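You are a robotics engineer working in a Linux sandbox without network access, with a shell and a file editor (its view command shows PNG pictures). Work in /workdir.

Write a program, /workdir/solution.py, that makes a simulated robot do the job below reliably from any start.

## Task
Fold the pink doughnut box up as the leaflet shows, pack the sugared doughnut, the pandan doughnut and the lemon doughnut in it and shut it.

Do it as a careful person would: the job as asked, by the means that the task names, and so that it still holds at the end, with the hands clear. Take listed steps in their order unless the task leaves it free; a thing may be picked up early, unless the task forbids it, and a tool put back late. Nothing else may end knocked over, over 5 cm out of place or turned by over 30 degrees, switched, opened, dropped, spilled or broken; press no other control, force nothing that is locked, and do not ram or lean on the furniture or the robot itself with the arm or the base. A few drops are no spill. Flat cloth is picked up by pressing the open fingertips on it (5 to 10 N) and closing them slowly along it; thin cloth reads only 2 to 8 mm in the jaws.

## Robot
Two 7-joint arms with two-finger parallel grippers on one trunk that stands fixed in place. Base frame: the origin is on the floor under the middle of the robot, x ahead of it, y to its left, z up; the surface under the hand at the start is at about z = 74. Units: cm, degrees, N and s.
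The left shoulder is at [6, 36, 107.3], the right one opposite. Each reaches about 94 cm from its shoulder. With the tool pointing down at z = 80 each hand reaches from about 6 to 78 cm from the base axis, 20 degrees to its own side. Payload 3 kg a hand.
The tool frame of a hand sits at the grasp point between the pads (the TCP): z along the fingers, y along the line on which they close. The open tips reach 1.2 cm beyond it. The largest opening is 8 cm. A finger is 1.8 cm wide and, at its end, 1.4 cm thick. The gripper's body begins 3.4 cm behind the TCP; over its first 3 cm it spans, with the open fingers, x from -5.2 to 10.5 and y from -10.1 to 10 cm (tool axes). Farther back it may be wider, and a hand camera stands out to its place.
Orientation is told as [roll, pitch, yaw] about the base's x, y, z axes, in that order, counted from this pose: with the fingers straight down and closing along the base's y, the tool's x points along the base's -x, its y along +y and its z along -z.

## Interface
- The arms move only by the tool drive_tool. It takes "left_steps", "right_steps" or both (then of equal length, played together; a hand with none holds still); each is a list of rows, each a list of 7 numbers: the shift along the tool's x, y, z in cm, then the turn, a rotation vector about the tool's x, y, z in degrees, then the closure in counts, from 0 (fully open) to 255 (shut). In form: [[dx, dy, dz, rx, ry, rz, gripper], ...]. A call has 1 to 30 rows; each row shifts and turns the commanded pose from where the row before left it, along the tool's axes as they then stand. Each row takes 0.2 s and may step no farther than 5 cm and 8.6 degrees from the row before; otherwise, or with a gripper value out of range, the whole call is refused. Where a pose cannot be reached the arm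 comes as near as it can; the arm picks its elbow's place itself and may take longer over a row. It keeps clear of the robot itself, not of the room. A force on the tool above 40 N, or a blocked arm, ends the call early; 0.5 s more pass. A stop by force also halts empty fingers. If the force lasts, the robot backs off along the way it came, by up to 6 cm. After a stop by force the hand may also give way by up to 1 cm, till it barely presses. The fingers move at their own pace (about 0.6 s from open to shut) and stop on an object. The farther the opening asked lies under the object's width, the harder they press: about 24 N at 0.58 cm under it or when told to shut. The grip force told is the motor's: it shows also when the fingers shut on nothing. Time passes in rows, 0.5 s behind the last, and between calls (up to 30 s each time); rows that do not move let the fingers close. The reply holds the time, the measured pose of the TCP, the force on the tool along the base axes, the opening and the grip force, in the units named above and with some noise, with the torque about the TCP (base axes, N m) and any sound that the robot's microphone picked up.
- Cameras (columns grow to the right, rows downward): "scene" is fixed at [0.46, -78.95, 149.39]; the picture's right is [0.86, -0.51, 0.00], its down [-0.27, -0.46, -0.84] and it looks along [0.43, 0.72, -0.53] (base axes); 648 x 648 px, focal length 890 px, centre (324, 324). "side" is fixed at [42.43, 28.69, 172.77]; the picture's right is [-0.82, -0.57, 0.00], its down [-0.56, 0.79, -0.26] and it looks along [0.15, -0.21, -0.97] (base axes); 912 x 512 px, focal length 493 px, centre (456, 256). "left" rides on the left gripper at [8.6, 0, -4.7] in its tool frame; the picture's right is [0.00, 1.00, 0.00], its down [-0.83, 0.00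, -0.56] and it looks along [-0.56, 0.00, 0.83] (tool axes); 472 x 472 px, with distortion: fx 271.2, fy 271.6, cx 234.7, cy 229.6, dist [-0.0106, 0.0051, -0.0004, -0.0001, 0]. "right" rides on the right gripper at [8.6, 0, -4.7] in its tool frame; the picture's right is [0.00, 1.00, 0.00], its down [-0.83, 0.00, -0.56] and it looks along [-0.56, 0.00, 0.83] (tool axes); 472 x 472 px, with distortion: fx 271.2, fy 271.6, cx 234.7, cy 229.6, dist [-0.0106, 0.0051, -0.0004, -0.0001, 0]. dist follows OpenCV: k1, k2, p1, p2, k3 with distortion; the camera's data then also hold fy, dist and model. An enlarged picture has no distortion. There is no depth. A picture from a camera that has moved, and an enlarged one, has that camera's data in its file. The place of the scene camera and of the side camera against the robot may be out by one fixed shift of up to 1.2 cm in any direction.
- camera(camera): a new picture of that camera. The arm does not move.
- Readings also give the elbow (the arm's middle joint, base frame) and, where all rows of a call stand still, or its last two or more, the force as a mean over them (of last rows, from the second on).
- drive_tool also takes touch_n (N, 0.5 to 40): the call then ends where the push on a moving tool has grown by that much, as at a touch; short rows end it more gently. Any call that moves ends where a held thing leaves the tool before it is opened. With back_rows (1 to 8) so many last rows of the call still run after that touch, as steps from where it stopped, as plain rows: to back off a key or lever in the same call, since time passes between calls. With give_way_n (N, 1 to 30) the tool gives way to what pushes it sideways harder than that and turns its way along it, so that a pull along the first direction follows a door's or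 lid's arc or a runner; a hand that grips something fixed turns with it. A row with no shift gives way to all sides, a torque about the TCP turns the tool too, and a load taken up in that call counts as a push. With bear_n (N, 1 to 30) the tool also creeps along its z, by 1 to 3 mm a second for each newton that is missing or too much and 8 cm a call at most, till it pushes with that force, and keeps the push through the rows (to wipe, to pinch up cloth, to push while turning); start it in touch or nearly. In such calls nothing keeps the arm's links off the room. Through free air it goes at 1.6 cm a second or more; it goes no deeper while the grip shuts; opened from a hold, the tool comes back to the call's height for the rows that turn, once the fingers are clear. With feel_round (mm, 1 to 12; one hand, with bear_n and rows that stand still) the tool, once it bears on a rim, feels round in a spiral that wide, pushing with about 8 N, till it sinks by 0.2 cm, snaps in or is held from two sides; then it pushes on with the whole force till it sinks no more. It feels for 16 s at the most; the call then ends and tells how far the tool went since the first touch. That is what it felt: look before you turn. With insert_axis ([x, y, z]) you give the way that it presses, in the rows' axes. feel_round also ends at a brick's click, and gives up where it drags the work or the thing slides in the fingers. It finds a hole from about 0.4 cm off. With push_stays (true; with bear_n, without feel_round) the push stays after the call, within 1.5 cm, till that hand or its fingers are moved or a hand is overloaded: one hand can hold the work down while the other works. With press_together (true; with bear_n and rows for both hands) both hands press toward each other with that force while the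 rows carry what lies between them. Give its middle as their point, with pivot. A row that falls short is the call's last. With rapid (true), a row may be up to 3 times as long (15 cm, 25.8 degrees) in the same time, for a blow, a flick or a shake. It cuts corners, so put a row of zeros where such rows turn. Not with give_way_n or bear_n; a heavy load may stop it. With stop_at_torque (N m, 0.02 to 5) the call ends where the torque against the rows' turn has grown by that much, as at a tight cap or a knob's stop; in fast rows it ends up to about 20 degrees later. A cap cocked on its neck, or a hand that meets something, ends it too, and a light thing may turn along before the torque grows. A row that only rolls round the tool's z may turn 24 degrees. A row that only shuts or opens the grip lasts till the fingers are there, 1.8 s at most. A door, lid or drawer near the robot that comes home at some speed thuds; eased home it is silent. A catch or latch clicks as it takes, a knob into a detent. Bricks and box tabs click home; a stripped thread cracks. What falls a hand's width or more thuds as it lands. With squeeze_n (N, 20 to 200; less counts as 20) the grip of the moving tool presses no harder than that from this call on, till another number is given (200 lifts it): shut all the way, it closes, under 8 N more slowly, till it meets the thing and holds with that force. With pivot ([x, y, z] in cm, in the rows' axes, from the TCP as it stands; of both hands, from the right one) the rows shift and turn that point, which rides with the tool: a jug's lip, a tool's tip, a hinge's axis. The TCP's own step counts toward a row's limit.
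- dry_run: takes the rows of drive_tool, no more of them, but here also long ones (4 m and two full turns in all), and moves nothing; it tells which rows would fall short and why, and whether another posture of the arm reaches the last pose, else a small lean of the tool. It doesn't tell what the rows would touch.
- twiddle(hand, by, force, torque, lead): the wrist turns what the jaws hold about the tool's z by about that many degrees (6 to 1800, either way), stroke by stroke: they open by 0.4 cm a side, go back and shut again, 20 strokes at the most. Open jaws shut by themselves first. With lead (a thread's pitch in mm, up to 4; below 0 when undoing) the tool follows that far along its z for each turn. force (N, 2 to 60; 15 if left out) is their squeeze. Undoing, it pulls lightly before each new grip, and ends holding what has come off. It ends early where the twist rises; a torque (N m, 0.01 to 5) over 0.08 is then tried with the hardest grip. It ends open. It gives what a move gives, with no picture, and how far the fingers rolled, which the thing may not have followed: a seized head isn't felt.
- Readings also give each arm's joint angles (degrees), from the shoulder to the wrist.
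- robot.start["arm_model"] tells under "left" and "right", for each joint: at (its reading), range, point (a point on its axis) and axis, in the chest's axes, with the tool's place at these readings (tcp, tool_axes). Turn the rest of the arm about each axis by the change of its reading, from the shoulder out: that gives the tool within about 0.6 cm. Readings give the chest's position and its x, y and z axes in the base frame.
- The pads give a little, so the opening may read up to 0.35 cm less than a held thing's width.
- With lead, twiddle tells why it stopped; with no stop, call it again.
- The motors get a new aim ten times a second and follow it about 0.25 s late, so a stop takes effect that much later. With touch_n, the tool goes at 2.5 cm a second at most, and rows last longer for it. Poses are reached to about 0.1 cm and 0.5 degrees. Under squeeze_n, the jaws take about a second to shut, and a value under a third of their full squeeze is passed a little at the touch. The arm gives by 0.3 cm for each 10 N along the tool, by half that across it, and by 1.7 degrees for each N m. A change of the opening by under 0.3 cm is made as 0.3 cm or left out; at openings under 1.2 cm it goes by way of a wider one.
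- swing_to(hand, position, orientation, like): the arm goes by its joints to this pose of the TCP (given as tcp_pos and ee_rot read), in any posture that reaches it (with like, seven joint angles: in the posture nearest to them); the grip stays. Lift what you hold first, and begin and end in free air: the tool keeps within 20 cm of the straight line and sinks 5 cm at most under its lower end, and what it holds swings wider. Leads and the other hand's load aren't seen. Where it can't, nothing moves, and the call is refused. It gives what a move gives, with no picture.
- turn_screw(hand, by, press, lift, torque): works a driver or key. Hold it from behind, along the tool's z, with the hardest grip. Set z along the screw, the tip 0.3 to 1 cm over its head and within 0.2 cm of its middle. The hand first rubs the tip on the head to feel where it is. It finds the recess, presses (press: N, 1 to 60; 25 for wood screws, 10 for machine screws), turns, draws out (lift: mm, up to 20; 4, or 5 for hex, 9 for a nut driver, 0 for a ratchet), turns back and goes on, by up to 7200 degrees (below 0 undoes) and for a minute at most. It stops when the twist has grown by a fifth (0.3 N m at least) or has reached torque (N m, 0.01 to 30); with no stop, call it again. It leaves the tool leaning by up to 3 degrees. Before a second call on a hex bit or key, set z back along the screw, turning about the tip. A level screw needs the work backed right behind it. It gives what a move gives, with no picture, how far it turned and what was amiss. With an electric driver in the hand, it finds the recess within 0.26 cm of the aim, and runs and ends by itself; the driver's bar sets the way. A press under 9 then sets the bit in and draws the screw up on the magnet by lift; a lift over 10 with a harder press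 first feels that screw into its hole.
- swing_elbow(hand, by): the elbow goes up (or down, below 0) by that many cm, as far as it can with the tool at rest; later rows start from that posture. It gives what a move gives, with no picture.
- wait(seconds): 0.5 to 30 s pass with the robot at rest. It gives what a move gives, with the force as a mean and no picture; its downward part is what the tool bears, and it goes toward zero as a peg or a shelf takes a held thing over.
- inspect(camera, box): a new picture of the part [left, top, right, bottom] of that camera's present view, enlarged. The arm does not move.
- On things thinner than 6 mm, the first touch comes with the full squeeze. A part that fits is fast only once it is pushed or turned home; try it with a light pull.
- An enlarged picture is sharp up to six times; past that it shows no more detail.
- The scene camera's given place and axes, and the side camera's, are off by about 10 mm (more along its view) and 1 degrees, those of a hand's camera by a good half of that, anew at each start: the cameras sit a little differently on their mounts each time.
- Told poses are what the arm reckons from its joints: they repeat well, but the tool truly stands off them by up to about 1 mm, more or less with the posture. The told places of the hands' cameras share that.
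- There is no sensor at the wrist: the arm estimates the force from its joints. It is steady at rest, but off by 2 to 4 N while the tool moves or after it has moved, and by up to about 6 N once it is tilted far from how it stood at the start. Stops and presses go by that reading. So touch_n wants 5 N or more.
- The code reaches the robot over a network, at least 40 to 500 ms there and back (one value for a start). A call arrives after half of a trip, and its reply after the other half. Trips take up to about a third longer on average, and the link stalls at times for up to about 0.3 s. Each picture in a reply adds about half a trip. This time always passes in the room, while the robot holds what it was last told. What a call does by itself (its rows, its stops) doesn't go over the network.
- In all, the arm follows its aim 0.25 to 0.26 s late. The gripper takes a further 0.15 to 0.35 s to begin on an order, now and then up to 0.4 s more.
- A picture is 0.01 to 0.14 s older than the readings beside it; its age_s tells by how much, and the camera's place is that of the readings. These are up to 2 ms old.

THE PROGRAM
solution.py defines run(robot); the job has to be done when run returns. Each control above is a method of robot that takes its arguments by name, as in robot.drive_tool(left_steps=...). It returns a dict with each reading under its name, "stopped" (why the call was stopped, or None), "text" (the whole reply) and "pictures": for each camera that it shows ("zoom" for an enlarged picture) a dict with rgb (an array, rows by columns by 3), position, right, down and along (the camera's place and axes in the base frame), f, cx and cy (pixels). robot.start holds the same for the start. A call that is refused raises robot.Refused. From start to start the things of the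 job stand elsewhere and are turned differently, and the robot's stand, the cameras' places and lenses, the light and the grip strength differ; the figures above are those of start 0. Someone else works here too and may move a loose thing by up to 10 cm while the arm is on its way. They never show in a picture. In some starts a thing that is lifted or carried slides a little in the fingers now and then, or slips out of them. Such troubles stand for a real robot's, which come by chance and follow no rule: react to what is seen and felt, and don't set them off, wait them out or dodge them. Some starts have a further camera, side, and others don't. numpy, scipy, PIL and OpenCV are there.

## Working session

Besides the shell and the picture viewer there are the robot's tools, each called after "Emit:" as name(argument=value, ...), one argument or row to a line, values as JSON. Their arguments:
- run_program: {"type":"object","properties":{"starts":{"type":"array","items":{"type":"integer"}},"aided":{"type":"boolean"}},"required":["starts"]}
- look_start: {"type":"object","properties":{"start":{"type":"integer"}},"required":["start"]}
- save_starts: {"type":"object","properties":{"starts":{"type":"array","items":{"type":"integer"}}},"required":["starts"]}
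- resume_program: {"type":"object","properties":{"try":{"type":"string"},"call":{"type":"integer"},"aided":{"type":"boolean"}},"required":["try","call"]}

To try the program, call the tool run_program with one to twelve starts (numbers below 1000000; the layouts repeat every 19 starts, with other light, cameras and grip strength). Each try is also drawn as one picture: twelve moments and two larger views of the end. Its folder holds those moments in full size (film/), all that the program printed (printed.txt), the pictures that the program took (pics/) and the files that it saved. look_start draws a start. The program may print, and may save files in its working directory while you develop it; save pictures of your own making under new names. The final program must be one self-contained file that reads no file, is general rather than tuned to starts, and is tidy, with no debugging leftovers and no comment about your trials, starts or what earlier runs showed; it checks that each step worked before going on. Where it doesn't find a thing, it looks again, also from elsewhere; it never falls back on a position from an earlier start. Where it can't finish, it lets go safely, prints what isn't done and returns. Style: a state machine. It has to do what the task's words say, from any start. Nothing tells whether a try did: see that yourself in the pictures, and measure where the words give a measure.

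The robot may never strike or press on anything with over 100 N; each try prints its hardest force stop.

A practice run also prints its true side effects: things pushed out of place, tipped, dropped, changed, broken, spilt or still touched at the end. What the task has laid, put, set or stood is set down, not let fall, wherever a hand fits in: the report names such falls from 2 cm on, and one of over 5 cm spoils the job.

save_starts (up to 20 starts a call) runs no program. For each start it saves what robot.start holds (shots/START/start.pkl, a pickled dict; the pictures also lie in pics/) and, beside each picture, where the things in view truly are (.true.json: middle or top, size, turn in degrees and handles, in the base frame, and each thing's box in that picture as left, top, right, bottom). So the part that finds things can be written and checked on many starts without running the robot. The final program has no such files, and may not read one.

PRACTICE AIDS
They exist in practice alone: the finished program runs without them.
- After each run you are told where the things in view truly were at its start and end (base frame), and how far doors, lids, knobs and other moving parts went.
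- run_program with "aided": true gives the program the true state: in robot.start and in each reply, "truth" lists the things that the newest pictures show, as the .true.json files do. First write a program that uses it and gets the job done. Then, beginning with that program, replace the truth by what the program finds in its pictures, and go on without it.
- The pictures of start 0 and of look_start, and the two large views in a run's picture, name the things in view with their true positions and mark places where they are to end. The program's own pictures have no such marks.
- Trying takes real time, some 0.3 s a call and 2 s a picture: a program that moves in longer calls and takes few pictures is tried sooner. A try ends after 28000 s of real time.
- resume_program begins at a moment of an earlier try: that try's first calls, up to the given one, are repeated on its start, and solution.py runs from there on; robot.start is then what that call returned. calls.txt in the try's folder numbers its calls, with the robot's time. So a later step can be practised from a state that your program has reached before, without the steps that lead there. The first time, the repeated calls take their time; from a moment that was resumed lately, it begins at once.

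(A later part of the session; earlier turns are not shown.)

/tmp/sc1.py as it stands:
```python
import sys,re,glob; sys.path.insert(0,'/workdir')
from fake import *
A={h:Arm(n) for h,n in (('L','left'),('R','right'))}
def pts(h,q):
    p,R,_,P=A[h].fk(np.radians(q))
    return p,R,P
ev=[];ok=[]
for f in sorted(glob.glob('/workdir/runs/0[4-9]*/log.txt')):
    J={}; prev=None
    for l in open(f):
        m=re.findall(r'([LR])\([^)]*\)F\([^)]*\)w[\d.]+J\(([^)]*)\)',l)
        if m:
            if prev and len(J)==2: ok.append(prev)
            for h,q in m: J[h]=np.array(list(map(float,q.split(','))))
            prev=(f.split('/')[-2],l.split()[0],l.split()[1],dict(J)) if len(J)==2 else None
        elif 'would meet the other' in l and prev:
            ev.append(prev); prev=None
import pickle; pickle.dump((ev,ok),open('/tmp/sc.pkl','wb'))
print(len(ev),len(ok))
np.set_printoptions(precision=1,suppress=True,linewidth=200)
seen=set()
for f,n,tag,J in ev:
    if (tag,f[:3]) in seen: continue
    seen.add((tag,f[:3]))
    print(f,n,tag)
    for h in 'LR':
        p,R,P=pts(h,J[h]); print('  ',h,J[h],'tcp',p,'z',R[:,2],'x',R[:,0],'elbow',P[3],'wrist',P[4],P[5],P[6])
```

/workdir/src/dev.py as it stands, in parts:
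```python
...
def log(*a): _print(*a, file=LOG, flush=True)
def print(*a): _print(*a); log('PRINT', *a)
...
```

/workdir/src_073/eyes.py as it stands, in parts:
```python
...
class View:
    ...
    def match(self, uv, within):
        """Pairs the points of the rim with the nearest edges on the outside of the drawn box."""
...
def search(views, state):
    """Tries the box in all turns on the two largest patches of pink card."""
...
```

```bash
cd /workdir; ./w 078_start132 208 240 260 J; echo; ./w 078_start132 322 342 260 J
```

```text
208 lift_flap t540 L(-23.75,0.08,6.42)F(-4,0,-1)w0.0J(-53,26,24,130,18,41,-136) box(-0.2,0.5,0.1)y0 Linner=12 Louter=15 Ltop=13
209 lift_flap t542 L(-16.63,0.05,12.22)F(-2,-2,1)w0.0J(-52,14,30,138,26,44,-133) box(-0.2,0.5,0.1)y0 Linner=8 Louter=59 Ltop=18
210 lift_flap t558  box(-0.3,0.4,0.1)y0 Louter=61 Ltop=15
211 lift_flap t560 L(-23.46,0.12,6.12)F(-0,-0,1)w0.0J(-53,27,24,130,19,41,-136) box(-0.3,0.4,0.1)y0 Linner=1 Louter=32 Ltop=8
212 lift_flap t563 L(-30.14,0.05,12.01)F(-1,-0,1)w8.0J(-26,15,-4,135,1,30,-30) box(-0.3,0.4,0.2)y0 
213 post t566 L(-20.8,-6.4,34.8)F(-2,-1,-1)w8.0J(-18,-24,-4,141,-2,63,-86) box(-0.3,0.4,0.2)y0 
214 settle* t567 L(-20.8,-6.4,34.9)F(-1,-1,1)w8.0J(-30,-25,7,141,3,63,-90) box(-0.3,0.4,0.1)y0 
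   look [ 0.25 -0.5 ] -0.2 [0.97] Louter=37/32 
216 stand_flap t570 L(-30.1,0.1,12.0)F(1,-1,1)w8.0J(-30,15,1,135,-1,30,-30) box(-0.3,0.5,0.1)y0 
217 stand_flap t571 L(-28.1,-0.7,6.2)F(-2,-0,1)w8.0J(-35,21,7,142,8,11,-37) box(-0.3,0.5,0.1)y0 Louter=35
218 stand_flap t578 L(-12.3,-0.7,9.3)F(-2,0,2)w8.0J(-43,12,31,149,31,19,-44) box(-0.3,0.5,0.1)y0 LbackE=90 Linner=13 Louter=90 Ltop=47
219 let_go t579 R(5.6,-5.1,4.9)F(1,-1,1)w3.5J(32,53,27,95,-20,21,-25) box(-0.3,0.5,0.1)y0 front=82
220 let_go t580 R(8.2,-5.1,11.7)F(-1,0,1)w3.5J(26,43,31,104,-18,24,-26) box(-0.3,0.5,0.1)y0 Linner=11
221 prop_back t583 R(12.7,6.9,14.1)F(1,0,3)w8.0J(-3,59,53,103,-14,10,-53) box(-0.1,0.4,0.1)y0 Ltop=50
222 prop_back t586 R(12.7,-0.1,14.1)F(2,-0,3)w8.0J(-2,52,52,115,-13,1,-48) box(0.1,-0.2,0.1)y-4 Rwing=2
223 prop_back t590  box(0.1,-0.2,0.1)y-4 
224 roll_flap t592 L(-11.0,-0.8,7.2)F(-1,-1,5)w8.0J(-14,14,6,153,3,5,-13) box(0.7,-0.2,0.1)y-5 LfrontE=96 Linner=30 Ltop=81 lid=11
225 roll_flap t594 L(-9.0,-0.9,7.1)F(-3,-1,3)w4.2J(-9,14,4,154,2,5,-8) box(-0.0,-0.2,0.1)y-5 back=88 Linner=25 Ltop=83
226 work_wall t596 L(-9.1,-0.7,4.0)F(-0,-1,3)w3.8J(-9,20,3,152,1,0,-8) box(0.2,-0.2,0.1)y-5 LfrontE=93 Linner=60 Ltop=85
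227 work_wall t597  box(0.2,-0.2,0.1)y-5 
228 work_wall t599 L(-9.7,-0.7,3.9)F(-2,-1,2)w2.6J(-10,20,4,152,1,-0,-9) box(0.2,-0.1,0.1)y-4 LfrontE=91 Linner=71 Ltop=88
229 work_wall t600  box(0.2,-0.1,0.1)y-4 
230 work_wall t601 L(-10.2,-0.8,4.0)F(-0,-2,2)w1.8J(-12,20,5,152,1,-0,-10) box(0.1,0.0,0.2)y-4 back=90 Linner=89 Ltop=79
231 work_wall t602  box(0.1,0.0,0.2)y-4 
232 work_wall t603 L(-10.5,-0.8,4.0)F(-1,-2,2)w1.2J(-13,20,5,152,1,0,-11) box(-0.0,0.2,0.2)y-2 Linner=105 Ltop=70
233 work_wall t604  box(-0.0,0.2,0.2)y-2 
234 leave_back t607 R(7.1,-9.4,15.4)F(0,-2,2)w7.0J(27,36,33,109,-16,21,-23) box(0.0,0.7,0.2)y0 Linner=110 lid=9
   ! 234 right hand out of reach, approached as far as the arm can: row 9 (row 9: the arm would meet the other arm; short by 1.8 cm and 2.0 degrees)
PRINT side_wall left: a pose is out of reach
235 withdraw t608 L(-10.5,-0.7,4.0)F(1,-1,1)w3.5J(-12,20,4,152,1,0,-10) box(-0.1,0.6,0.1)y0 
236 withdraw t609 L(-10.5,-1.9,12.0)F(-1,-1,-0)w3.5J(-14,3,7,156,4,12,-12) box(-0.1,0.6,0.1)y0 
237 withdraw t610 R(7.1,-9.4,15.4)F(1,-1,1)w7.0J(27,36,33,109,-16,21,-23) box(-0.1,0.6,0.1)y0 
238 withdraw t612 R(10.2,-9.4,22.8)F(-0,-1,2)w7.0J(17,26,42,115,-9,27,-28) box(-0.1,0.6,0.1)y0 
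239 withdraw t615 L(-20.8,-6.5,35.1)F(-1,-0,1)w8.0J(-11,-25,-11,141,-5,64,-84) box(-0.1,0.6,0.1)y0 
240 settle* t616 L(-20.9,-6.5,35.1)F(-1,-1,2)w8.0J(-30,-25,6,141,3,64,-90) box(-0.1,0.6,0.1)y0 

322 stand_flap t764 R(28.1,-0.9,6.2)F(2,-0,1)w8.0J(52,30,-11,125,-0,20,42) box(-0.3,0.2,0.2)y0 Router=24
323 stand_flap t770 R(12.4,-0.8,9.3)F(2,0,3)w8.0J(50,38,1,107,9,19,41) box(-0.3,0.2,0.1)y0 RbackE=90 Rinner=14 Router=90 Rtop=43
324 roll_flap t771 R(11.1,-1.0,7.2)F(-0,0,3)w8.0J(61,44,-9,95,0,36,53) box(-0.3,0.2,0.1)y0 Rinner=11 Rtop=98
325 roll_flap t774 R(9.1,-1.0,7.1)F(1,-1,4)w4.1J(61,46,-9,91,0,38,54) box(-0.3,0.2,0.1)y0 RfrontE=89 Router=88
326 work_wall t776 R(9.2,-0.8,4.1)F(-2,0,3)w3.8J(61,50,-9,89,0,36,54) box(-0.3,0.2,0.1)y0 Rinner=50
327 work_wall t777  box(-0.3,0.2,0.1)y0 
328 work_wall t778 R(9.6,-0.8,3.9)F(-3,0,3)w2.6J(61,50,-9,90,0,35,54) box(-0.3,0.2,0.1)y-1 Rinner=61 Router=90
329 work_wall t779  box(-0.3,0.2,0.1)y-1 
330 work_wall t780 R(10.0,-0.9,4.1)F(-7,-2,0)w1.8J(60,49,-8,92,0,34,54) Rinner=85 Rtop=83
331 work_wall t782  
332 work_wall t783 R(10.4,-0.9,4.1)F(-4,-1,2)w0.9J(60,48,-8,92,0,35,53) Rinner=106 Rtop=74
333 work_wall t784  
334 work_wall t786 R(10.4,-0.9,4.0)F(-2,-1,1)w1.0J(60,48,-8,92,0,35,53) Rinner=100 Rtop=80
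335 work_wall t787  
336 work_wall t788 R(10.4,-0.8,3.7)F(1,-2,10)w1.0J(60,49,-8,92,0,34,53) Rinner=98 Rtop=82
   ! 336 heard: click, click
337 work_wall t789  
338 work_wall t790 R(10.4,-0.8,3.7)F(2,-1,1)w1.6J(60,49,-8,92,0,34,53) 
339 work_wall t791  
340 leave_wall t793 R(10.5,-0.8,11.2)F(-1,-1,-0)w3.0J(61,40,-9,95,-1,40,53) 
   ! 340 right hand out of reach, approached as far as the arm can: row 3 (row 3: the arm would meet the other arm; short by 0.8 cm and 0.0 degrees)
PRINT side_wall right: a pose is out of reach
341 withdraw t794 R(10.5,-0.8,11.2)F(-1,-1,0)w3.0J(61,40,-9,95,-1,40,53) 
342 withdraw t794 R(10.5,-0.8,11.2)F(-1,-1,0)w3.0J(61,40,-9,95,-1,40,53) 
   ! 342 right hand out of reach, approached as far as the arm can: row 1 (row 1: the arm would meet the other arm; short by 2.0 cm and 0.0 degrees)
```

```bash
cd /workdir; for s in 131 132 134 135 136 137 147 148; do echo == $s; grep -E "raise_flap/post|tip_lid|leave_wall|stand_flap|pinch_front" runs/078_start$s/log.txt | tail -14 | sed -E 's/ box.*//; s/F\([^)]*\)//g' | cut -c1-170 | grep -E "R\(|pinch" | tail -9; done; python3 /tmp/sc1.py >/dev/null; python3 /tmp/sc2.py | tail -32
```

```text
== 131
286 side_wall/tip_lid t804 R(8.8,-0.3,21.4)w0.0J(27,20,18,118,57,28,-99)
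287 side_wall/tip_lid t807 R(8.8,10.7,20.3)w0.0J(25,34,14,97,47,36,-94)
289 side_wall/tip_lid t814 R(17.9,1.9,28.0)w0.0J(18,8,16,123,54,40,-99)
290 side_wall/stand_flap t817 R(30.0,-0.0,12.0)w0.0J(28,17,2,131,-1,32,27)
291 side_wall/stand_flap t819 R(28.2,-0.8,6.3)w7.9J(35,24,-3,135,-8,14,37)
292 side_wall/stand_flap t826 R(12.3,-0.9,9.3)w8.0J(33,30,11,122,4,13,35)
365 side_wall/hold/pinch_front t949 L(-5.4,-5.6,5.1)w0.3J(14,15,2,150,67,20,-135)
366 side_wall/hold/pinch_front t950 L(-5.4,-5.6,5.0)w0.3J(14,15,2,150,67,20,-136)
386 side_wall/leave_wall t987 R(23.9,-3.1,16.0)w3.1J(73,16,-36,130,15,38,23)
== 132
320 side_wall/tip_lid t759 R(17.9,1.9,27.8)w0.0J(27,16,16,114,50,33,-88)
321 side_wall/stand_flap t762 R(30.1,-0.1,12.0)w0.0J(46,22,-7,123,5,35,34)
322 side_wall/stand_flap t764 R(28.1,-0.9,6.2)w8.0J(52,30,-11,125,-0,20,42)
323 side_wall/stand_flap t770 R(12.4,-0.8,9.3)w8.0J(50,38,1,107,9,19,41)
340 side_wall/leave_wall t793 R(10.5,-0.8,11.2)w3.0J(61,40,-9,95,-1,40,53)
353 side_wall/hold/pinch_front t810 L(-5.5,-5.6,5.1)w0.3J(-2,13,2,152,56,24,-142)
354 side_wall/hold/pinch_front t811 L(-5.5,-5.6,5.1)w0.3J(-2,13,2,152,56,24,-142)
368 side_wall/hold/pinch_front t831 L(-5.5,-5.5,5.1)w0.3J(6,14,-5,152,59,25,-143)
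369 side_wall/hold/pinch_front t832 L(-5.5,-5.5,5.1)w0.3J(6,14,-5,152,59,25,-143)
== 134
326 side_wall/tip_lid t775 R(18.0,2.0,28.0)w0.0J(19,12,18,118,51,40,-96)
327 side_wall/stand_flap t778 R(30.2,-0.1,12.0)w0.0J(31,20,1,127,-0,34,28)
328 side_wall/stand_flap t780 R(28.2,-0.7,6.3)w7.9J(38,27,-4,130,-8,17,38)
329 side_wall/stand_flap t786 R(12.4,-0.8,9.4)w8.0J(37,33,9,116,3,16,36)
368 side_wall/leave_wall t838 R(10.5,-0.8,11.6)w3.0J(53,33,-5,107,-5,35,49)
381 side_wall/hold/pinch_front t856 L(-5.5,-5.7,5.1)w0.3J(9,14,3,151,66,21,-138)
382 side_wall/hold/pinch_front t858 L(-5.5,-5.6,5.1)w0.3J(9,14,3,151,66,21,-138)
396 side_wall/hold/pinch_front t878 L(-5.4,-5.7,5.1)w0.3J(17,14,-4,151,69,22,-139)
397 side_wall/hold/pinch_front t880 L(-5.4,-5.7,5.1)w0.3J(17,14,-4,151,69,22,-139)
== 135
288 raise_flap/hold/pinch_front t826 L(-5.3,-5.6,5.1)w0.3J(17,15,-1,150,64,22,-137)
312 raise_flap/post t886 R(21.0,-5.8,35.0)w8.0J(28,-6,14,122,1,63,-23)
314 side_wall/tip_lid t890 R(8.8,0.9,21.8)w0.0J(35,19,10,117,62,28,-99)
315 side_wall/tip_lid t893 R(8.8,10.7,20.5)w0.0J(31,32,7,100,54,35,-95)
317 side_wall/tip_lid t901 R(17.7,2.0,27.9)w0.0J(27,6,8,126,57,38,-98)
318 side_wall/stand_flap t905 R(29.8,-0.0,11.9)w0.0J(34,15,-2,135,2,30,30)
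319 side_wall/stand_flap t907 R(28.0,-0.8,6.3)w7.8J(40,23,-7,137,-6,13,40)
320 side_wall/stand_flap t913 R(12.1,-0.8,9.3)w8.0J(38,29,8,123,6,12,38)
338 side_wall/leave_wall t947 R(23.9,-3.0,16.0)w3.1J(43,11,-5,133,2,36,37)
== 136
292 side_wall/tip_lid t736 R(17.8,1.9,27.9)w0.0J(29,7,6,124,57,40,-100)
293 side_wall/stand_flap t740 R(29.9,-0.2,12.0)w0.0J(36,16,-6,134,4,31,25)
294 side_wall/stand_flap t741 R(28.0,-0.8,6.2)w7.9J(42,24,-9,137,-1,13,34)
295 side_wall/stand_flap t748 R(12.2,-0.9,9.4)w8.0J(39,29,7,123,11,13,31)
324 side_wall/leave_wall t789 R(10.3,-0.9,11.6)w3.0J(56,29,-9,114,-3,32,48)
337 side_wall/hold/pinch_front t809 L(-5.4,-5.6,5.0)w0.3J(29,15,-12,151,72,23,-140)
338 side_wall/hold/pinch_front t810 L(-5.4,-5.6,5.0)w0.3J(29,15,-11,151,73,23,-140)
353 side_wall/hold/pinch_front t833 L(-5.5,-5.7,5.1)w0.3J(18,14,-1,152,70,20,-138)
354 side_wall/hold/pinch_front t834 L(-5.5,-5.7,5.1)w0.3J(18,14,-0,152,70,20,-138)
== 137
286 side_wall/tip_lid t785 R(17.8,2.0,27.8)w0.0J(25,11,16,120,54,35,-94)
287 side_wall/stand_flap t789 R(30.0,-0.1,11.9)w0.0J(36,19,-1,128,1,32,33)
288 side_wall/stand_flap t791 R(28.0,-0.8,6.0)w7.9J(44,27,-6,130,-6,17,43)
289 side_wall/stand_flap t797 R(12.2,-0.8,9.3)w8.0J(43,34,6,115,6,16,39)
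306 side_wall/leave_wall t824 R(10.4,-0.8,11.3)w3.0J(57,35,-7,104,-4,36,53)
318 side_wall/hold/pinch_front t844 L(-5.4,-5.6,5.0)w0.3J(14,14,-6,152,65,24,-142)
319 side_wall/hold/pinch_front t845 L(-5.4,-5.6,5.0)w0.3J(14,14,-6,152,65,24,-142)
334 side_wall/hold/pinch_front t870 L(-5.4,-5.7,5.0)w0.3J(6,14,1,152,62,23,-141)
335 side_wall/hold/pinch_front t872 L(-5.4,-5.7,5.0)w0.3J(6,14,1,152,62,23,-141)
== 147
225 raise_flap/hold/pinch_front t595 L(-5.4,-5.6,5.1)w0.3J(15,15,-4,150,64,24,-140)
244 raise_flap/post t640 R(21.0,-5.8,35.0)w7.9J(24,-2,21,118,0,64,-21)
246 side_wall/tip_lid t643 R(8.8,0.8,21.6)w0.0J(26,24,22,114,54,23,-92)
247 side_wall/tip_lid t645 R(8.9,10.9,20.3)w0.0J(24,36,17,96,44,31,-88)
249 side_wall/tip_lid t652 R(17.8,2.1,27.9)w0.0J(16,9,22,123,54,34,-94)
250 side_wall/stand_flap t655 R(30.0,0.0,12.0)w0.0J(26,17,7,131,-4,31,36)
251 side_wall/stand_flap t657 R(28.1,-0.7,6.3)w7.9J(37,25,-2,133,-13,16,48)
252 side_wall/stand_flap t663 R(12.2,-0.7,9.3)w8.0J(36,32,10,118,-2,14,46)
269 side_wall/leave_wall t687 R(24.0,-2.9,15.7)w3.0J(38,14,2,129,-0,37,41)
== 148
226 raise_flap/hold/pinch_front t634 L(-5.5,-5.7,5.1)w0.3J(21,15,-4,150,70,21,-136)
246 raise_flap/post t682 R(20.5,-7.5,34.9)w8.0J(37,-5,5,122,0,64,-23)
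248 side_wall/tip_lid t685 R(8.8,0.4,21.6)w0.0J(41,20,1,116,63,34,-102)
249 side_wall/tip_lid t688 R(8.8,11.0,20.5)w0.0J(36,34,-1,95,56,42,-98)
251 side_wall/tip_lid t694 R(17.9,2.1,28.0)w0.0J(36,8,-3,122,56,43,-102)
252 side_wall/stand_flap t698 R(30.0,0.1,12.0)w0.0J(44,18,-14,131,8,32,20)
253 side_wall/stand_flap t699 R(28.0,-0.6,6.3)w8.0J(48,26,-14,134,8,14,24)
254 side_wall/stand_flap t705 R(12.2,-0.6,9.4)w8.0J(43,30,2,121,19,14,22)
271 side_wall/leave_wall t731 R(24.0,-2.9,16.1)w3.1J(51,13,-15,130,6,37,29)
 [18.9 12.8 14.1 14.  15.  16.6 19.3]
 [18.5 13.1 14.  16.3 11.3 14.8 18. ]
 [24.5 15.7 15.  11.3  9.6  9.5 16.2]
 [29.7 17.7 16.6 14.8  9.5 10.7 15.3]
 [24.8 21.3 19.3 18.  16.2 15.3 24.5]]
061_start5 33 wing/hold/approach flange-flange:15.0(-0.2) wrist-wrist:15.3(+2.2) wrist-flange:15.3(+2.6) flange-bar:14.6(+3.6)
062_start5 155 shut/post flange-flange:17.6(+2.4) bar-bar:11.4(+2.8) bar-finger:12.2(+3.6) wrist-bar:17.0(+4.1)
062_start5 156 recover/withdraw/post flange-flange:17.4(+2.2) wrist-bar:16.4(+3.4) bar-bar:12.2(+3.6) bar-finger:12.3(+3.7)
062_start5 159 give_up/withdraw/post flange-flange:17.4(+2.2) wrist-bar:16.4(+3.4) bar-bar:12.2(+3.6) bar-finger:12.3(+3.7)
063_start5 35 tuck/fold_tuck fore-bar:17.6(+2.3) fore-finger:19.9(+3.1) wrist-bar:17.6(+4.7) wrist-finger:19.7(+5.6)
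065_start13 15 front_wall/lift_front fore-bar:11.5(-3.8) fore-finger:15.0(-1.7) upper-flange:18.3(+0.7) upper-bar:21.7(+0.7)
065_start13 35 recover/withdraw wrist-cam:12.9(-4.8) flange-cam:12.3(-3.0) fore-cam:19.3(-0.4) upper-cam:22.5(+0.5)
065_start13 39 give_up/withdraw wrist-cam:12.9(-4.8) flange-cam:12.3(-3.0) fore-cam:19.3(-0.4) upper-cam:22.5(+0.5)
068_start13 204 side_wall/roll_flap/clamp flange-bar:11.9(+1.0) finger-cam:16.7(+1.8) bar-bar:10.4(+1.8) bar-finger:11.0(+2.4)
068_start13 206 recover/withdraw flange-bar:11.8(+0.8) bar-bar:11.0(+2.4) finger-cam:17.8(+2.8) bar-finger:12.1(+3.5)
071_start12 252 side_wall/hold/approach upper-bar:9.8(-11.1) upper-finger:17.3(-10.8) upper-cam:17.5(-4.5) upper-flange:16.8(-0.8)
071_start12 254 recover/withdraw upper-bar:9.6(-11.4) upper-finger:17.1(-11.0) upper-cam:17.5(-4.5) upper-flange:16.6(-1.0)
071_start12 261 give_up/withdraw upper-bar:10.4(-10.5) upper-finger:17.7(-10.4) upper-cam:18.3(-3.7) upper-flange:17.6(+0.0)
071_start14 246 side_wall/let_go bar-finger:8.7(+0.1) finger-cam:15.6(+0.7) fore-bar:16.3(+1.0) fore-finger:18.7(+1.9)
071_start4 99 turn_blank/tow/hold wrist-finger:9.1(-4.9) flange-finger:9.1(-1.9) wrist-bar:11.7(-1.2) fore-finger:16.1(-0.7)
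072_start1 43 front_wall/at_front upper-bar:19.0(-1.9) upper-finger:26.8(-1.4) upper-flange:16.4(-1.2) upper-wrist:16.4(-1.0)
072_start31 336 side_wall/stand_rolled_flap fore-bar:16.5(+1.2) fore-cam:21.1(+1.3) wrist-cam:21.1(+3.4) wrist-bar:16.5(+3.6)
072_start31 338 recover/withdraw fore-cam:20.8(+1.1) fore-bar:16.4(+1.1) wrist-cam:20.8(+3.2) wrist-bar:16.4(+3.5)
072_start31 353 give_up/withdraw fore-bar:15.7(+0.4) fore-cam:20.7(+1.0) wrist-bar:15.7(+2.8) wrist-cam:20.7(+3.1)
073_start114 267 side_wall/tip_lid fore-finger:16.3(-0.5) fore-bar:15.1(-0.2) wrist-finger:16.3(+2.2) wrist-bar:15.1(+2.2)
073_start125 33 raise_front/lift_front/walk flange-bar:13.8(+2.8) fore-bar:18.2(+2.9) wrist-wrist:17.3(+4.2) bar-bar:12.9(+4.3)
078_start130 135 back_wall/approach upper-cam:21.6(-0.4) upper-finger:28.6(+0.4) fore-flange:15.2(+3.0) fore-wrist:15.2(+3.3)
078_start132 234 side_wall/leave_back fore-finger:18.2(+1.4) fore-bar:18.9(+3.6) wrist-finger:18.2(+4.1) finger-cam:19.2(+4.3)
078_start132 340 side_wall/leave_wall fore-cam:18.8(-1.0) fore-bar:14.7(-0.6) wrist-cam:18.8(+1.1) flange-bar:12.6(+1.7)
078_start132 342 recover/withdraw fore-cam:18.8(-1.0) fore-bar:14.7(-0.6) wrist-cam:18.8(+1.1) flange-bar:12.6(+1.7)
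078_start132 356 side_wall/stand_rolled_flap fore-bar:16.8(+1.5) fore-cam:21.4(+1.7) wrist-cam:21.4(+3.8) wrist-bar:16.8(+3.9)
078_start132 373 give_up/withdraw fore-bar:15.2(-0.1) fore-cam:20.2(+0.5) wrist-bar:15.2(+2.3) wrist-cam:20.2(+2.6)
```

```bash
cd /workdir; ./w 078_start133 8 95 170 | grep -v "^ *look"
```

```text
8 settle* t10 L(-7.5,-20.4,35.1)F(2,1,0)w8.0 box(-0.8,0.2,0.1)y1 
11 hover t14 R(32.4,23.3,35.9)F(-1,-2,1)w7.5 
13 post t17 R(17.3,13.4,35.0)F(1,0,0)w8.0 
14 approach t19 R(-0.2,5.5,21.9)F(-2,-2,0)w8.0 
15 approach t20 R(-0.3,5.3,5.7)F(-1,-1,2)w8.0 
17 press t22 R(-0.3,5.3,2.5)F(-1,-1,1)w8.0 
18 press t23 R(-0.3,5.3,1.7)F(4,-1,11)w8.0 
19 press t24 R(-0.3,5.3,1.7)F(5,-1,16)w8.0 
20 press t25 R(-0.4,5.3,1.7)F(7,-0,19)w8.0 
21 press t26 R(-0.4,5.3,1.7)F(8,-0,23)w8.0 
22 at_front t28 L(-22.2,-21.9,21.9)F(1,1,0)w0.0 
   ! 22 stopped in row 7 (right hand): the force on the tool passed its limit at 40 N 
PRINT raise_front: stopped in row 7 (right hand): the force on the tool passed its limit at 40 N 
23 withdraw t28 L(-22.2,-21.8,21.9)F(1,1,-0)w0.0 box(-0.3,0.0,0.2)y1 
24 withdraw t30 L(-22.3,-21.8,29.9)F(0,-0,-1)w0.0 box(-0.3,0.0,0.2)y1 
25 withdraw t31 R(-0.5,5.3,1.8)F(-1,-1,0)w8.0 box(-0.3,0.0,0.2)y1 
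26 withdraw t32 R(2.0,7.7,9.0)F(-2,-2,0)w8.0 box(-0.3,0.0,0.2)y1 
27 withdraw t34 L(-7.5,-20.5,35.0)F(0,1,-1)w8.0 box(-0.3,0.0,0.2)y1 
28 withdraw t36 R(17.3,13.4,34.9)F(-1,-2,1)w8.0 box(-0.3,0.0,0.2)y1 
31 approach t39 R(-0.1,5.4,21.7)F(-0,-1,2)w8.0 
32 approach t40 R(-0.2,5.4,5.8)F(-0,-0,2)w8.0 
34 press t41 R(-0.2,5.3,2.7)F(1,-1,3)w8.0 
35 press t43 R(-0.3,5.4,1.8)F(-1,-1,10)w8.0 
36 press t44 R(-0.3,5.4,1.7)F(2,-0,15)w8.0 
37 press t45 R(-0.3,5.4,1.7)F(4,0,20)w8.0 
38 press t46 R(-0.3,5.4,1.7)F(6,0,22)w8.0 
39 at_front t48 L(-11.8,-21.4,11.1)F(1,1,0)w0.0 
40 lift_front t50 L(-2.50,-14.43,3.83)F(2,0,-0)w0.0 
41 walk t51 L(-2.57,-14.49,1.75)F(2,1,-0)w0.0 
42 walk t53 L(-2.54,-14.46,1.26)F(5,-0,5)w0.0 
43 walk t54 L(-2.59,-14.50,1.41)F(2,1,-1)w0.0 
44 walk t56 L(-2.62,-13.96,1.40)F(2,-0,-1)w0.0 
45 walk t57 L(-2.58,-13.60,1.27)F(1,-1,1)w0.0 
46 walk t58 L(-2.53,-13.49,1.31)F(1,-0,-1)w0.0 
47 walk t58 L(-2.49,-13.24,1.30)F(1,0,-1)w0.0 
48 walk t59 L(-2.58,-13.19,1.27)F(2,-1,1)w0.0 
49 walk t60 L(-2.58,-13.14,1.28)F(-0,-4,-1)w0.0 
50 walk t61 L(-2.55,-13.11,1.27)F(-0,-8,-1)w0.0 
51 walk t63 L(-2.96,-12.76,1.65)F(1,0,-2)w0.0 box(-0.3,0.3,0.1)y-0 
   ! 51 stopped in row 9 (right hand): the force on the tool passed its limit at 40 N 
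52 walk t65 L(-3.33,-12.82,1.63)F(2,-5,-2)w0.0 R(-0.48,5.58,1.74)F(0,2,21)w8.0 box(-0.4,0.3,0.1)y-0 
53 lift_front t69 L(-3.00,-9.60,5.48)F(2,0,1)w0.0 box(-0.4,0.3,0.1)y-0 
54 lift_front t72 L(-2.97,-15.08,2.92)F(2,2,-1)w0.0 box(-0.4,0.3,0.1)y-0 
55 raise_front t74 L(-22.8,-21.8,22.0)F(2,1,-1)w0.0 box(-0.4,0.3,0.1)y-0 
56 post t78 L(-7.8,-20.4,35.0)F(1,1,-1)w8.0 R(17.4,13.3,34.8)F(-1,0,1)w8.0 box(-0.3,0.3,0.2)y-0 
PRINT raise_front: the panel "front" stands at -1 degrees
59 withdraw t80 L(-7.3,-20.6,35.0)F(2,-0,-0)w8.0 
60 withdraw t82 R(17.2,13.6,35.0)F(-2,-1,1)w8.0 
63 approach t84 R(-0.1,5.4,21.8)F(1,0,2)w8.0 
64 approach t86 R(-0.3,5.4,5.9)F(-0,-2,1)w8.0 
66 press t87 R(-0.3,5.5,2.6)F(1,-2,1)w8.0 
67 press t88 R(-0.4,5.4,1.8)F(2,1,10)w8.0 
68 press t90 R(-0.4,5.4,1.8)F(4,1,15)w8.0 
69 press t90 R(-0.4,5.4,1.8)F(6,2,20)w8.0 
70 press t91 R(-0.4,5.4,1.8)F(7,2,22)w8.0 
71 at_front t94 L(-11.8,-21.5,11.0)F(1,1,-0)w0.0 
72 lift_front t95 L(-2.73,-14.38,3.85)F(2,1,-0)w0.0 
73 walk t98 L(-2.80,-14.32,1.62)F(1,1,-0)w0.0 
74 walk t99 L(-2.71,-14.29,1.26)F(2,0,5)w0.0 
75 walk t100 L(-2.69,-14.34,1.35)F(1,1,-1)w0.0 
76 walk t102 L(-2.71,-13.86,1.32)F(1,-0,-0)w0.0 
77 walk t103 L(-2.73,-13.44,1.29)F(1,-0,-0)w0.0 
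78 walk t104 L(-2.69,-13.32,1.33)F(1,-0,-0)w0.0 
79 walk t104 L(-2.69,-13.19,1.27)F(1,-2,-0)w0.0 
80 walk t105 L(-2.69,-13.16,1.28)F(3,-5,-0)w0.0 
81 walk t108 L(-3.26,-12.99,1.62)F(3,-4,-2)w0.0 box(-0.3,0.0,0.1)y-1 front=5
82 lift_front t109 L(-3.07,-12.99,1.83)F(1,1,-1)w0.0 box(-0.4,0.4,0.1)y-1 front=1
   ! 82 stopped in row 5 (right hand): the force on the tool passed its limit at 40 N 
83 lift_front t113 L(-2.96,-9.83,5.46)F(2,0,1)w0.0 R(-0.53,5.56,1.75)F(-1,-3,21)w8.0 box(-0.4,0.4,0.1)y-1 
84 lift_front t115 L(-2.90,-15.01,2.92)F(1,1,0)w0.0 box(-0.4,0.4,0.1)y-1 
85 raise_front t118 L(-22.7,-22.0,22.0)F(1,1,-1)w0.0 box(-0.4,0.4,0.1)y-1 
86 post t122 L(-7.5,-20.6,35.0)F(1,2,0)w8.0 R(17.0,13.7,34.8)F(0,-1,1)w8.0 box(-0.3,0.5,0.2)y-1 
87 settle* t124 L(-7.5,-20.6,35.0)F(0,2,-0)w8.0 box(-0.3,0.5,0.2)y-1 
PRINT raise_front: the panel "front" stands at -0 degrees
90 withdraw t126 L(-6.9,-20.7,34.9)F(1,-1,1)w8.0 
91 withdraw t128 R(16.9,14.0,35.1)F(-2,-1,-0)w8.0 
PRINT Not done: raise_front and all that comes after it.
real seconds 213.04877400398254 cpu 5.182860246
```

```bash
cd /workdir; for s in 131 132 134 144; do echo == $s; awk '/raise_front\/at_front\/press/{f=1} f{print} /PRINT/{if(f)exit}' runs/078_start$s/log.txt | sed -E 's/J\([^)]*\)//g; s/^([0-9]+) [a-z_]+\/([a-z_]+\/)?/\1 /; s/\(the readings are.*//' | cut -c1-140 | grep -v "post\|settle" | tail -22; done
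```

```text
== 131
20 at_front t32 R(14.1,-14.4,11.1)F(0,0,-1)w0.0 box(-0.1,0.1,0.1)y0 
21 lift_front t34 R(3.09,-14.32,3.94)F(-1,-0,1)w0.0 box(-0.1,0.1,0.1)y0 
22 walk t36 R(3.09,-14.36,1.79)F(-1,-1,0)w0.0 box(-0.1,0.1,0.1)y0 
23 walk t38 R(3.07,-14.42,1.15)F(-1,-0,0)w0.0 box(-0.1,0.1,0.1)y0 
24 walk t39 R(3.02,-14.43,1.43)F(-0,-1,-0)w0.0 box(-0.1,0.1,0.1)y0 
25 walk t41 R(3.11,-13.88,1.32)F(-2,0,-0)w0.0 box(-0.1,0.1,0.1)y0 
26 walk t42 R(3.10,-13.50,1.21)F(-2,-0,-0)w0.0 box(-0.1,0.1,0.1)y0 
27 walk t44 R(3.07,-13.41,1.24)F(-2,-1,-0)w0.0 box(-0.1,0.1,0.1)y0 
28 walk t44 R(3.09,-13.20,1.26)F(-2,-0,-0)w0.0 box(-0.1,0.1,0.1)y0 
29 walk t46 R(3.05,-13.07,1.26)F(-2,-0,-0)w0.0 box(-0.1,0.1,0.1)y0 
30 walk t47 R(3.11,-13.01,1.27)F(-2,-3,-1)w0.0 box(-0.1,0.1,0.1)y0 
31 walk t48 R(3.09,-12.98,1.25)F(-1,-4,1)w0.0 box(-0.1,0.1,0.1)y0 
32 walk t49 R(3.12,-12.89,1.25)F(-2,-5,-0)w0.0 box(-0.1,0.2,0.1)y0 
33 walk t50 R(3.17,-12.78,1.28)F(-2,-6,-1)w0.0 box(-0.1,0.2,0.1)y0 
34 walk t53 R(2.65,-12.66,1.72)F(0,-6,-1)w0.0 box(-0.2,0.3,0.1)y0 front=6
35 lift_front t54 R(2.69,-12.85,1.83)F(0,-2,0)w0.0 box(-0.1,0.4,0.2)y0 front=0
   ! 35 stopped in row 3 (left hand): the force on the tool passed its limit at 40 N 
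36 lift_front t58 L(0.10,7.37,1.77)F(-1,2,19)w8.0 R(3.05,-9.03,5.35)F(-1,1,0)w0.0 box(-0.1,0.4,0.1)y0 
37 lift_front t61 R(2.95,-14.84,2.79)F(-2,1,-1)w0.0 box(-0.1,0.4,0.1)y0 
38 raise_front t64 R(23.7,-9.2,21.8)F(-1,-0,0)w0.0 box(-0.1,0.4,0.1)y0 
   look [ 0.01 -0.04] 0.2 [0.94] front=-1/0 
PRINT raise_front: the panel "front" stands at -1 degrees
== 132
20 at_front t24 R(13.9,-16.9,11.0)F(-0,-1,2)w0.0 box(-0.2,0.2,0.1)y0 
21 lift_front t26 R(3.15,-14.41,3.78)F(-1,-2,0)w0.0 box(-0.2,0.2,0.1)y0 
22 walk t27 R(3.17,-14.43,1.70)F(0,-0,2)w0.0 box(-0.2,0.2,0.1)y0 
23 walk t29 R(3.15,-14.45,1.24)F(1,-5,6)w0.0 box(-0.2,0.2,0.1)y0 
24 walk t30 R(3.14,-14.42,1.28)F(-1,-2,0)w0.0 box(-0.2,0.2,0.1)y0 
25 walk t32 R(3.21,-13.94,1.27)F(0,-2,2)w0.0 box(-0.2,0.2,0.1)y0 
26 walk t33 R(3.19,-13.49,1.26)F(2,-1,-1)w0.0 box(-0.2,0.2,0.1)y0 
27 walk t33 R(3.15,-13.32,1.30)F(1,-1,-1)w0.0 box(-0.2,0.2,0.1)y0 
28 walk t34 R(3.15,-13.22,1.31)F(-0,-0,0)w0.0 box(-0.2,0.2,0.1)y0 
29 walk t35 R(3.15,-13.04,1.32)F(-0,-1,1)w0.0 box(-0.2,0.2,0.1)y0 
30 walk t36 R(3.13,-12.91,1.27)F(1,-3,1)w0.0 box(-0.2,0.2,0.1)y0 
31 walk t36 R(3.14,-12.85,1.25)F(1,-5,0)w0.0 box(-0.2,0.3,0.1)y0 
32 walk t37 R(3.17,-12.73,1.24)F(1,-5,1)w0.0 box(-0.3,0.4,0.1)y0 
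33 walk t38 R(3.17,-12.70,1.24)F(2,-8,2)w0.0 box(-0.3,0.4,0.1)y0 
34 walk t40 R(2.76,-12.53,1.49)F(4,-8,4)w0.0 box(-0.2,0.5,0.1)y0 front=5
35 lift_front t42 R(3.02,-12.47,1.59)F(-0,-0,0)w0.0 box(-0.3,0.9,0.1)y0 front=1
   ! 35 stopped in row 5 (left hand): the force on the tool passed its limit at 40 N 
36 lift_front t46 L(0.29,6.44,1.75)F(1,2,20)w8.0 R(2.88,-9.31,5.41)F(-0,-2,2)w0.0 box(-0.4,0.9,0.1)y0 
37 lift_front t48 R(2.94,-15.03,2.91)F(0,-1,2)w0.0 box(-0.4,0.9,0.1)y0 
38 raise_front t50 R(24.0,-13.5,21.9)F(0,-2,0)w0.0 box(-0.4,0.9,0.1)y0 
   look [ 0.12 -0.31] 0.3 [0.91] front=3/1 
PRINT raise_front: the panel "front" stands at 3 degrees
== 134
20 at_front t28 R(13.9,-16.0,11.2)F(0,0,-1)w0.0 box(-0.1,-0.0,0.1)y-0 
21 lift_front t29 R(3.12,-14.44,3.98)F(-0,0,-1)w0.0 box(-0.1,-0.0,0.1)y-0 
22 walk t31 R(3.08,-14.41,1.87)F(-0,0,1)w0.0 box(-0.1,-0.0,0.1)y-0 
23 walk t33 R(3.10,-14.47,1.23)F(-1,1,1)w0.0 box(-0.1,-0.0,0.1)y-0 
24 walk t34 R(3.10,-14.53,1.47)F(0,-1,-1)w0.0 box(-0.1,-0.0,0.1)y-0 
25 walk t36 R(3.16,-14.01,1.44)F(-0,-1,0)w0.0 box(-0.1,-0.0,0.1)y-0 
26 walk t37 R(3.12,-13.61,1.26)F(-2,-1,-0)w0.0 box(-0.1,0.1,0.1)y-0 
27 walk t38 R(3.12,-13.48,1.33)F(-1,-1,-0)w0.0 box(-0.1,0.1,0.1)y-0 
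28 walk t38 R(3.12,-13.33,1.34)F(-1,-1,-1)w0.0 box(-0.1,0.1,0.1)y-0 
29 walk t39 R(3.11,-13.22,1.27)F(-0,-1,1)w0.0 box(-0.1,0.1,0.1)y-0 
30 walk t40 R(3.11,-13.08,1.30)F(-1,-2,-1)w0.0 box(-0.1,0.1,0.1)y-0 
31 walk t41 R(3.16,-13.05,1.33)F(-2,-4,-0)w0.0 box(-0.1,0.1,0.1)y-0 
32 walk t42 R(3.16,-12.94,1.30)F(-1,-5,0)w0.0 box(-0.1,0.2,0.1)y-0 
33 walk t42 R(3.16,-12.89,1.29)F(1,-7,-1)w0.0 box(-0.1,0.2,0.1)y1 
34 walk t45 R(2.66,-12.72,1.67)F(2,-5,-1)w0.0 box(-0.1,0.3,0.1)y-0 front=6
35 lift_front t47 R(3.01,-13.04,1.92)F(1,-1,-1)w0.0 box(-0.2,0.7,0.1)y1 front=1
   ! 35 stopped in row 7 (left hand): the force on the tool passed its limit at 40 N 
36 lift_front t50 L(0.12,7.42,1.75)F(-1,1,18)w8.0 R(3.03,-8.92,5.44)F(-0,1,-2)w0.0 box(-0.2,0.7,0.1)y1 
37 lift_front t53 R(3.06,-14.69,2.91)F(0,3,-2)w0.0 box(-0.2,0.7,0.1)y1 
38 raise_front t55 R(24.1,-11.7,21.9)F(-1,-1,-0)w0.0 box(-0.2,0.7,0.1)y1 
   look [0.1  0.01] -0.1 [0.95] front=1/1 
PRINT raise_front: the panel "front" stands at 1 degrees
== 144
20 press t27 L(0.3,5.3,1.8)F(-5,-3,24)w8.0 box(-0.1,0.0,0.1)y0 
21 at_front t30 R(8.3,-25.6,10.9)F(-1,0,-0)w0.0 box(-0.1,0.0,0.1)y0 
22 lift_front t32 R(3.07,-14.59,3.59)F(-1,1,0)w0.0 box(-0.1,0.0,0.1)y0 
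23 walk t34 R(3.13,-14.61,1.54)F(-1,2,0)w0.0 box(-0.1,0.0,0.1)y0 
24 walk t35 R(3.10,-14.60,1.22)F(-0,-0,5)w0.0 box(-0.1,0.0,0.1)y0 
25 walk t36 R(3.06,-14.64,1.23)F(0,1,-0)w0.0 box(-0.1,0.0,0.1)y0 
26 walk t38 R(3.11,-14.16,1.19)F(0,-3,2)w0.0 box(-0.1,0.0,0.1)y0 
27 walk t39 R(3.06,-13.71,1.17)F(0,-2,0)w0.0 box(-0.1,0.0,0.1)y0 
28 walk t40 R(3.11,-13.57,1.22)F(-1,-1,-1)w0.0 box(-0.1,0.0,0.1)y0 
29 walk t41 R(3.10,-13.43,1.18)F(1,-2,-0)w0.0 box(-0.1,0.0,0.1)y0 
30 walk t41 R(3.12,-13.27,1.22)F(-0,-0,-1)w0.0 box(-0.1,0.0,0.1)y0 
31 walk t42 R(3.14,-13.15,1.19)F(0,-2,1)w0.0 box(-0.1,0.0,0.1)y0 
32 walk t43 R(3.14,-13.11,1.19)F(1,-5,1)w0.0 box(-0.1,0.0,0.1)y0 
33 walk t44 R(3.17,-13.04,1.18)F(-2,-9,3)w0.0 box(-0.1,0.0,0.1)y0 
34 walk t46 R(2.72,-12.91,1.44)F(4,-5,1)w0.0 box(-0.1,0.3,0.1)y0 front=5
35 lift_front t48 R(3.02,-12.94,1.44)F(-0,3,1)w0.0 box(-0.3,0.6,0.1)y0 front=1
   ! 35 stopped in row 5 (left hand): the force on the tool passed its limit at 40 N 
36 lift_front t52 L(0.39,5.56,1.78)F(5,2,23)w8.0 R(2.88,-9.34,5.43)F(-0,-1,-2)w0.0 box(-0.3,0.6,0.1)y0 
37 lift_front t55 R(2.80,-14.99,3.05)F(-0,3,-2)w0.0 box(-0.3,0.6,0.1)y0 
38 raise_front t57 R(17.8,-29.7,22.2)F(-1,1,-2)w0.0 box(-0.3,0.6,0.1)y0 
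   look [ 0.07 -0.05] -0.2 [0.96] front=1/1 
PRINT raise_front: the panel "front" stands at 1 degrees
```

```bash
cd /workdir; grep -n "HALF *=" src/*.py; python3 - <<'E'
import glob,re
for f in sorted(glob.glob('runs/07[1-8]*/log.txt')):
    L=open(f).read().split('\n'); out=[]; cur=None
    for i,l in enumerate(L):
        if re.match(r'\d+ raise_front/(at_front/)?press',l) or re.match(r'\d+ front_wall/(at_front/)?press',l):
            m=re.search(r'([LR])\(([^)]*)\)F\(([^)]*)\)',l); cur=(m.group(1),m.group(2),m.group(3),l.split()[1][:5])
        if re.match(r'\d+ (raise_front|front_wall)/lift_front/walk ',l) and 'feel' not in l and cur:
            pass
        if re.match(r'\d+ (raise_front|front_wall)/lift_front t',l) and cur and 'walk' in L[i-1]+L[i-2] :
            seg='\n'.join(L[i-2:i+5]); fr=re.findall(r'front=(-?\d+)',seg)
            j=len(re.findall('limit at',seg))
            push=[x for x in L[i-6:i] if 'feel_edge' in x]
            p=re.search(r'F\(([^)]*)\)',push[-1]).group(1) if push else ''
            out.append(f"{cur[0]}({cur[1]})F{cur[2]} push{p} j{j} {'/'.join(fr)}"); cur=None
    print(f.split('/')[1],' | '.join(out))
E
```

```text
src/aided.py:4:TABLE, HALF = 74., .125
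src/eyes.py:4:TABLE, HALF = 74., .125    # the table's height and half the card's thickness
src/steps.py:4:HALF = 0.125
071_start10 L(0.2,7.0,1.8)F2,-7,24 push j0 6/57/27
071_start11 L(0.3,7.2,1.8)F-3,-1,24 push j0 5/58/26
071_start12 L(0.4,6.9,1.8)F2,-6,22 push j0 6/60/28
071_start13 L(0.2,7.0,1.7)F1,-6,21 push j1  | L(0.4,7.0,1.8)F2,-8,26 push j0 5/58/26
071_start14 L(0.2,7.0,1.7)F-4,-0,21 push j0 4/57/26
071_start16 L(0.2,6.9,1.7)F3,-6,28 push j0 6/59/27
071_start17 L(0.4,7.0,1.8)F3,-7,25 push j0 5/57/26
071_start2 L(0.2,7.0,1.8)F-3,-3,23 push j0 5/59/27
071_start22 L(0.3,7.1,1.8)F-2,-2,25 push j1 5/1 | L(0.3,7.1,1.8)F-2,-2,26 push j0 4/56/25
071_start27 L(0.3,7.1,1.8)F3,-8,21 push j1 5/57/26
071_start4 L(0.2,6.9,1.8)F-0,-1,25 push j1 4/1 | L(0.4,7.2,1.8)F1,-4,22 push j0 5/57/26
071_start7 L(0.3,7.2,1.8)F-3,-7,26 push j1 4/1 | L(0.3,7.0,1.8)F-1,-6,22 push j0 5/57/26
072_start1 L(0.3,6.9,1.8)F4,-5,26 push j0 5/58/27
072_start18 L(0.3,7.2,1.7)F-1,-5,22 push j1 4/1 | L(0.3,7.0,1.8)F-2,-4,21 push j0 5/58/27
072_start21 L(0.4,7.1,1.7)F-2,-5,23 push j1 4/2/0 | L(0.4,7.1,1.8)F-3,-6,24 push j0 5/57/26
072_start23 L(0.3,7.0,1.7)F-1,-2,20 push j1 4/1 | L(0.4,7.0,1.8)F-0,-3,22 push j0 6/57/26
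072_start26 L(0.2,7.1,1.7)F-2,-5,21 push j1 5/2 | L(0.4,7.0,1.7)F-2,-8,22 push j0 5/58/26
072_start3 L(0.2,6.9,1.7)F-3,-5,25 push j0 4/58/26
072_start30 L(0.2,6.9,1.7)F-4,-2,22 push j0 5/58/26
072_start31 L(0.4,7.0,1.7)F4,-7,24 push j0 6/57/26
072_start35 L(0.2,6.9,1.8)F2,-7,24 push j1 6/0 | L(0.3,7.2,1.8)F3,-6,23 push j0 5/58/26
072_start46 L(0.2,7.0,1.8)F2,-10,25 push j0 5/59/27
073_start114 R(-0.5,6.9,1.8)F7,2,18 push j0 5/58/27/25
073_start115 L(0.2,7.1,1.7)F4,-7,23 push j0 5/57/26/24
073_start116 L(0.4,7.0,1.8)F-1,-4,24 push j1 5/1 | L(0.4,7.1,1.8)F-1,-5,25 push j0 6/58/27
073_start119 L(0.3,7.1,1.8)F-0,-6,22 push j0 4/57/26/24
073_start120 L(0.2,7.2,1.8)F-0,-8,23 push j0 4/59/27/23
073_start123 R(-0.5,7.0,1.7)F4,-1,20 push j0 5/58/26/25
073_start124 L(0.3,7.1,1.8)F2,-8,22 push j0 5/58/26/23
073_start125 L(0.3,7.0,1.7)F-4,-2,26 push j0 5/58/26/25
073_start126 L(0.2,7.1,1.8)F2,-8,24 push j1  | L(0.2,7.1,1.8)F3,-7,24 push j0 5/58/26
073_start127 L(0.3,7.1,1.7)F2,-5,23 push j0 5/58/27
073_start128 
073_start129 L(0.3,7.0,1.7)F-3,-3,22 push j1 5/1 | L(0.3,7.0,1.7)F-2,-4,23 push j0 5/57/26/24
074_start129 
075_start129 
076_start129 
077_start129 
078_start130 L(0.2,7.0,1.7)F1,-5,22 push j1 5/56/25
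078_start131 L(0.2,7.2,1.8)F2,-8,21 push j1 6/0 | L(0.3,7.0,1.8)F2,-5,23 push j0 6/59/27
078_start132 L(0.3,6.2,1.8)F-5,-7,22 push j1 5/1 | L(0.2,6.0,1.8)F-6,-6,23 push j0 6/57/26/25
078_start133 R(-0.3,5.4,1.7)F6,0,22 push j1 -1 | R(-0.4,5.4,1.8)F7,2,22 push j1 5/1
078_start134 L(0.2,7.0,1.8)F2,-7,21 push j1 6/1 | L(0.3,7.0,1.8)F2,-6,19 push j0 6/58/26
078_start135 L(0.4,7.0,1.8)F-1,-5,24 push j0 5/58/27
078_start136 L(0.2,6.1,1.7)F-3,-3,22 push j0 5/57/26/24
078_start137 L(0.3,6.8,1.9)F-1,-6,20 push j0 5/57/26/25
078_start144 L(0.3,5.3,1.8)F-5,-3,24 push j1 5/1 | L(0.3,5.4,1.8)F-3,-2,25 push j0 5/58/26/25
078_start145 L(0.3,7.0,1.7)F6,-8,25 push j0 5/58/27
078_start147 L(0.3,5.3,1.8)F-4,-3,22 push j0 4/57/26
078_start148 L(0.3,6.7,1.7)F-5,-6,24 push j0 4/58/26/25
```

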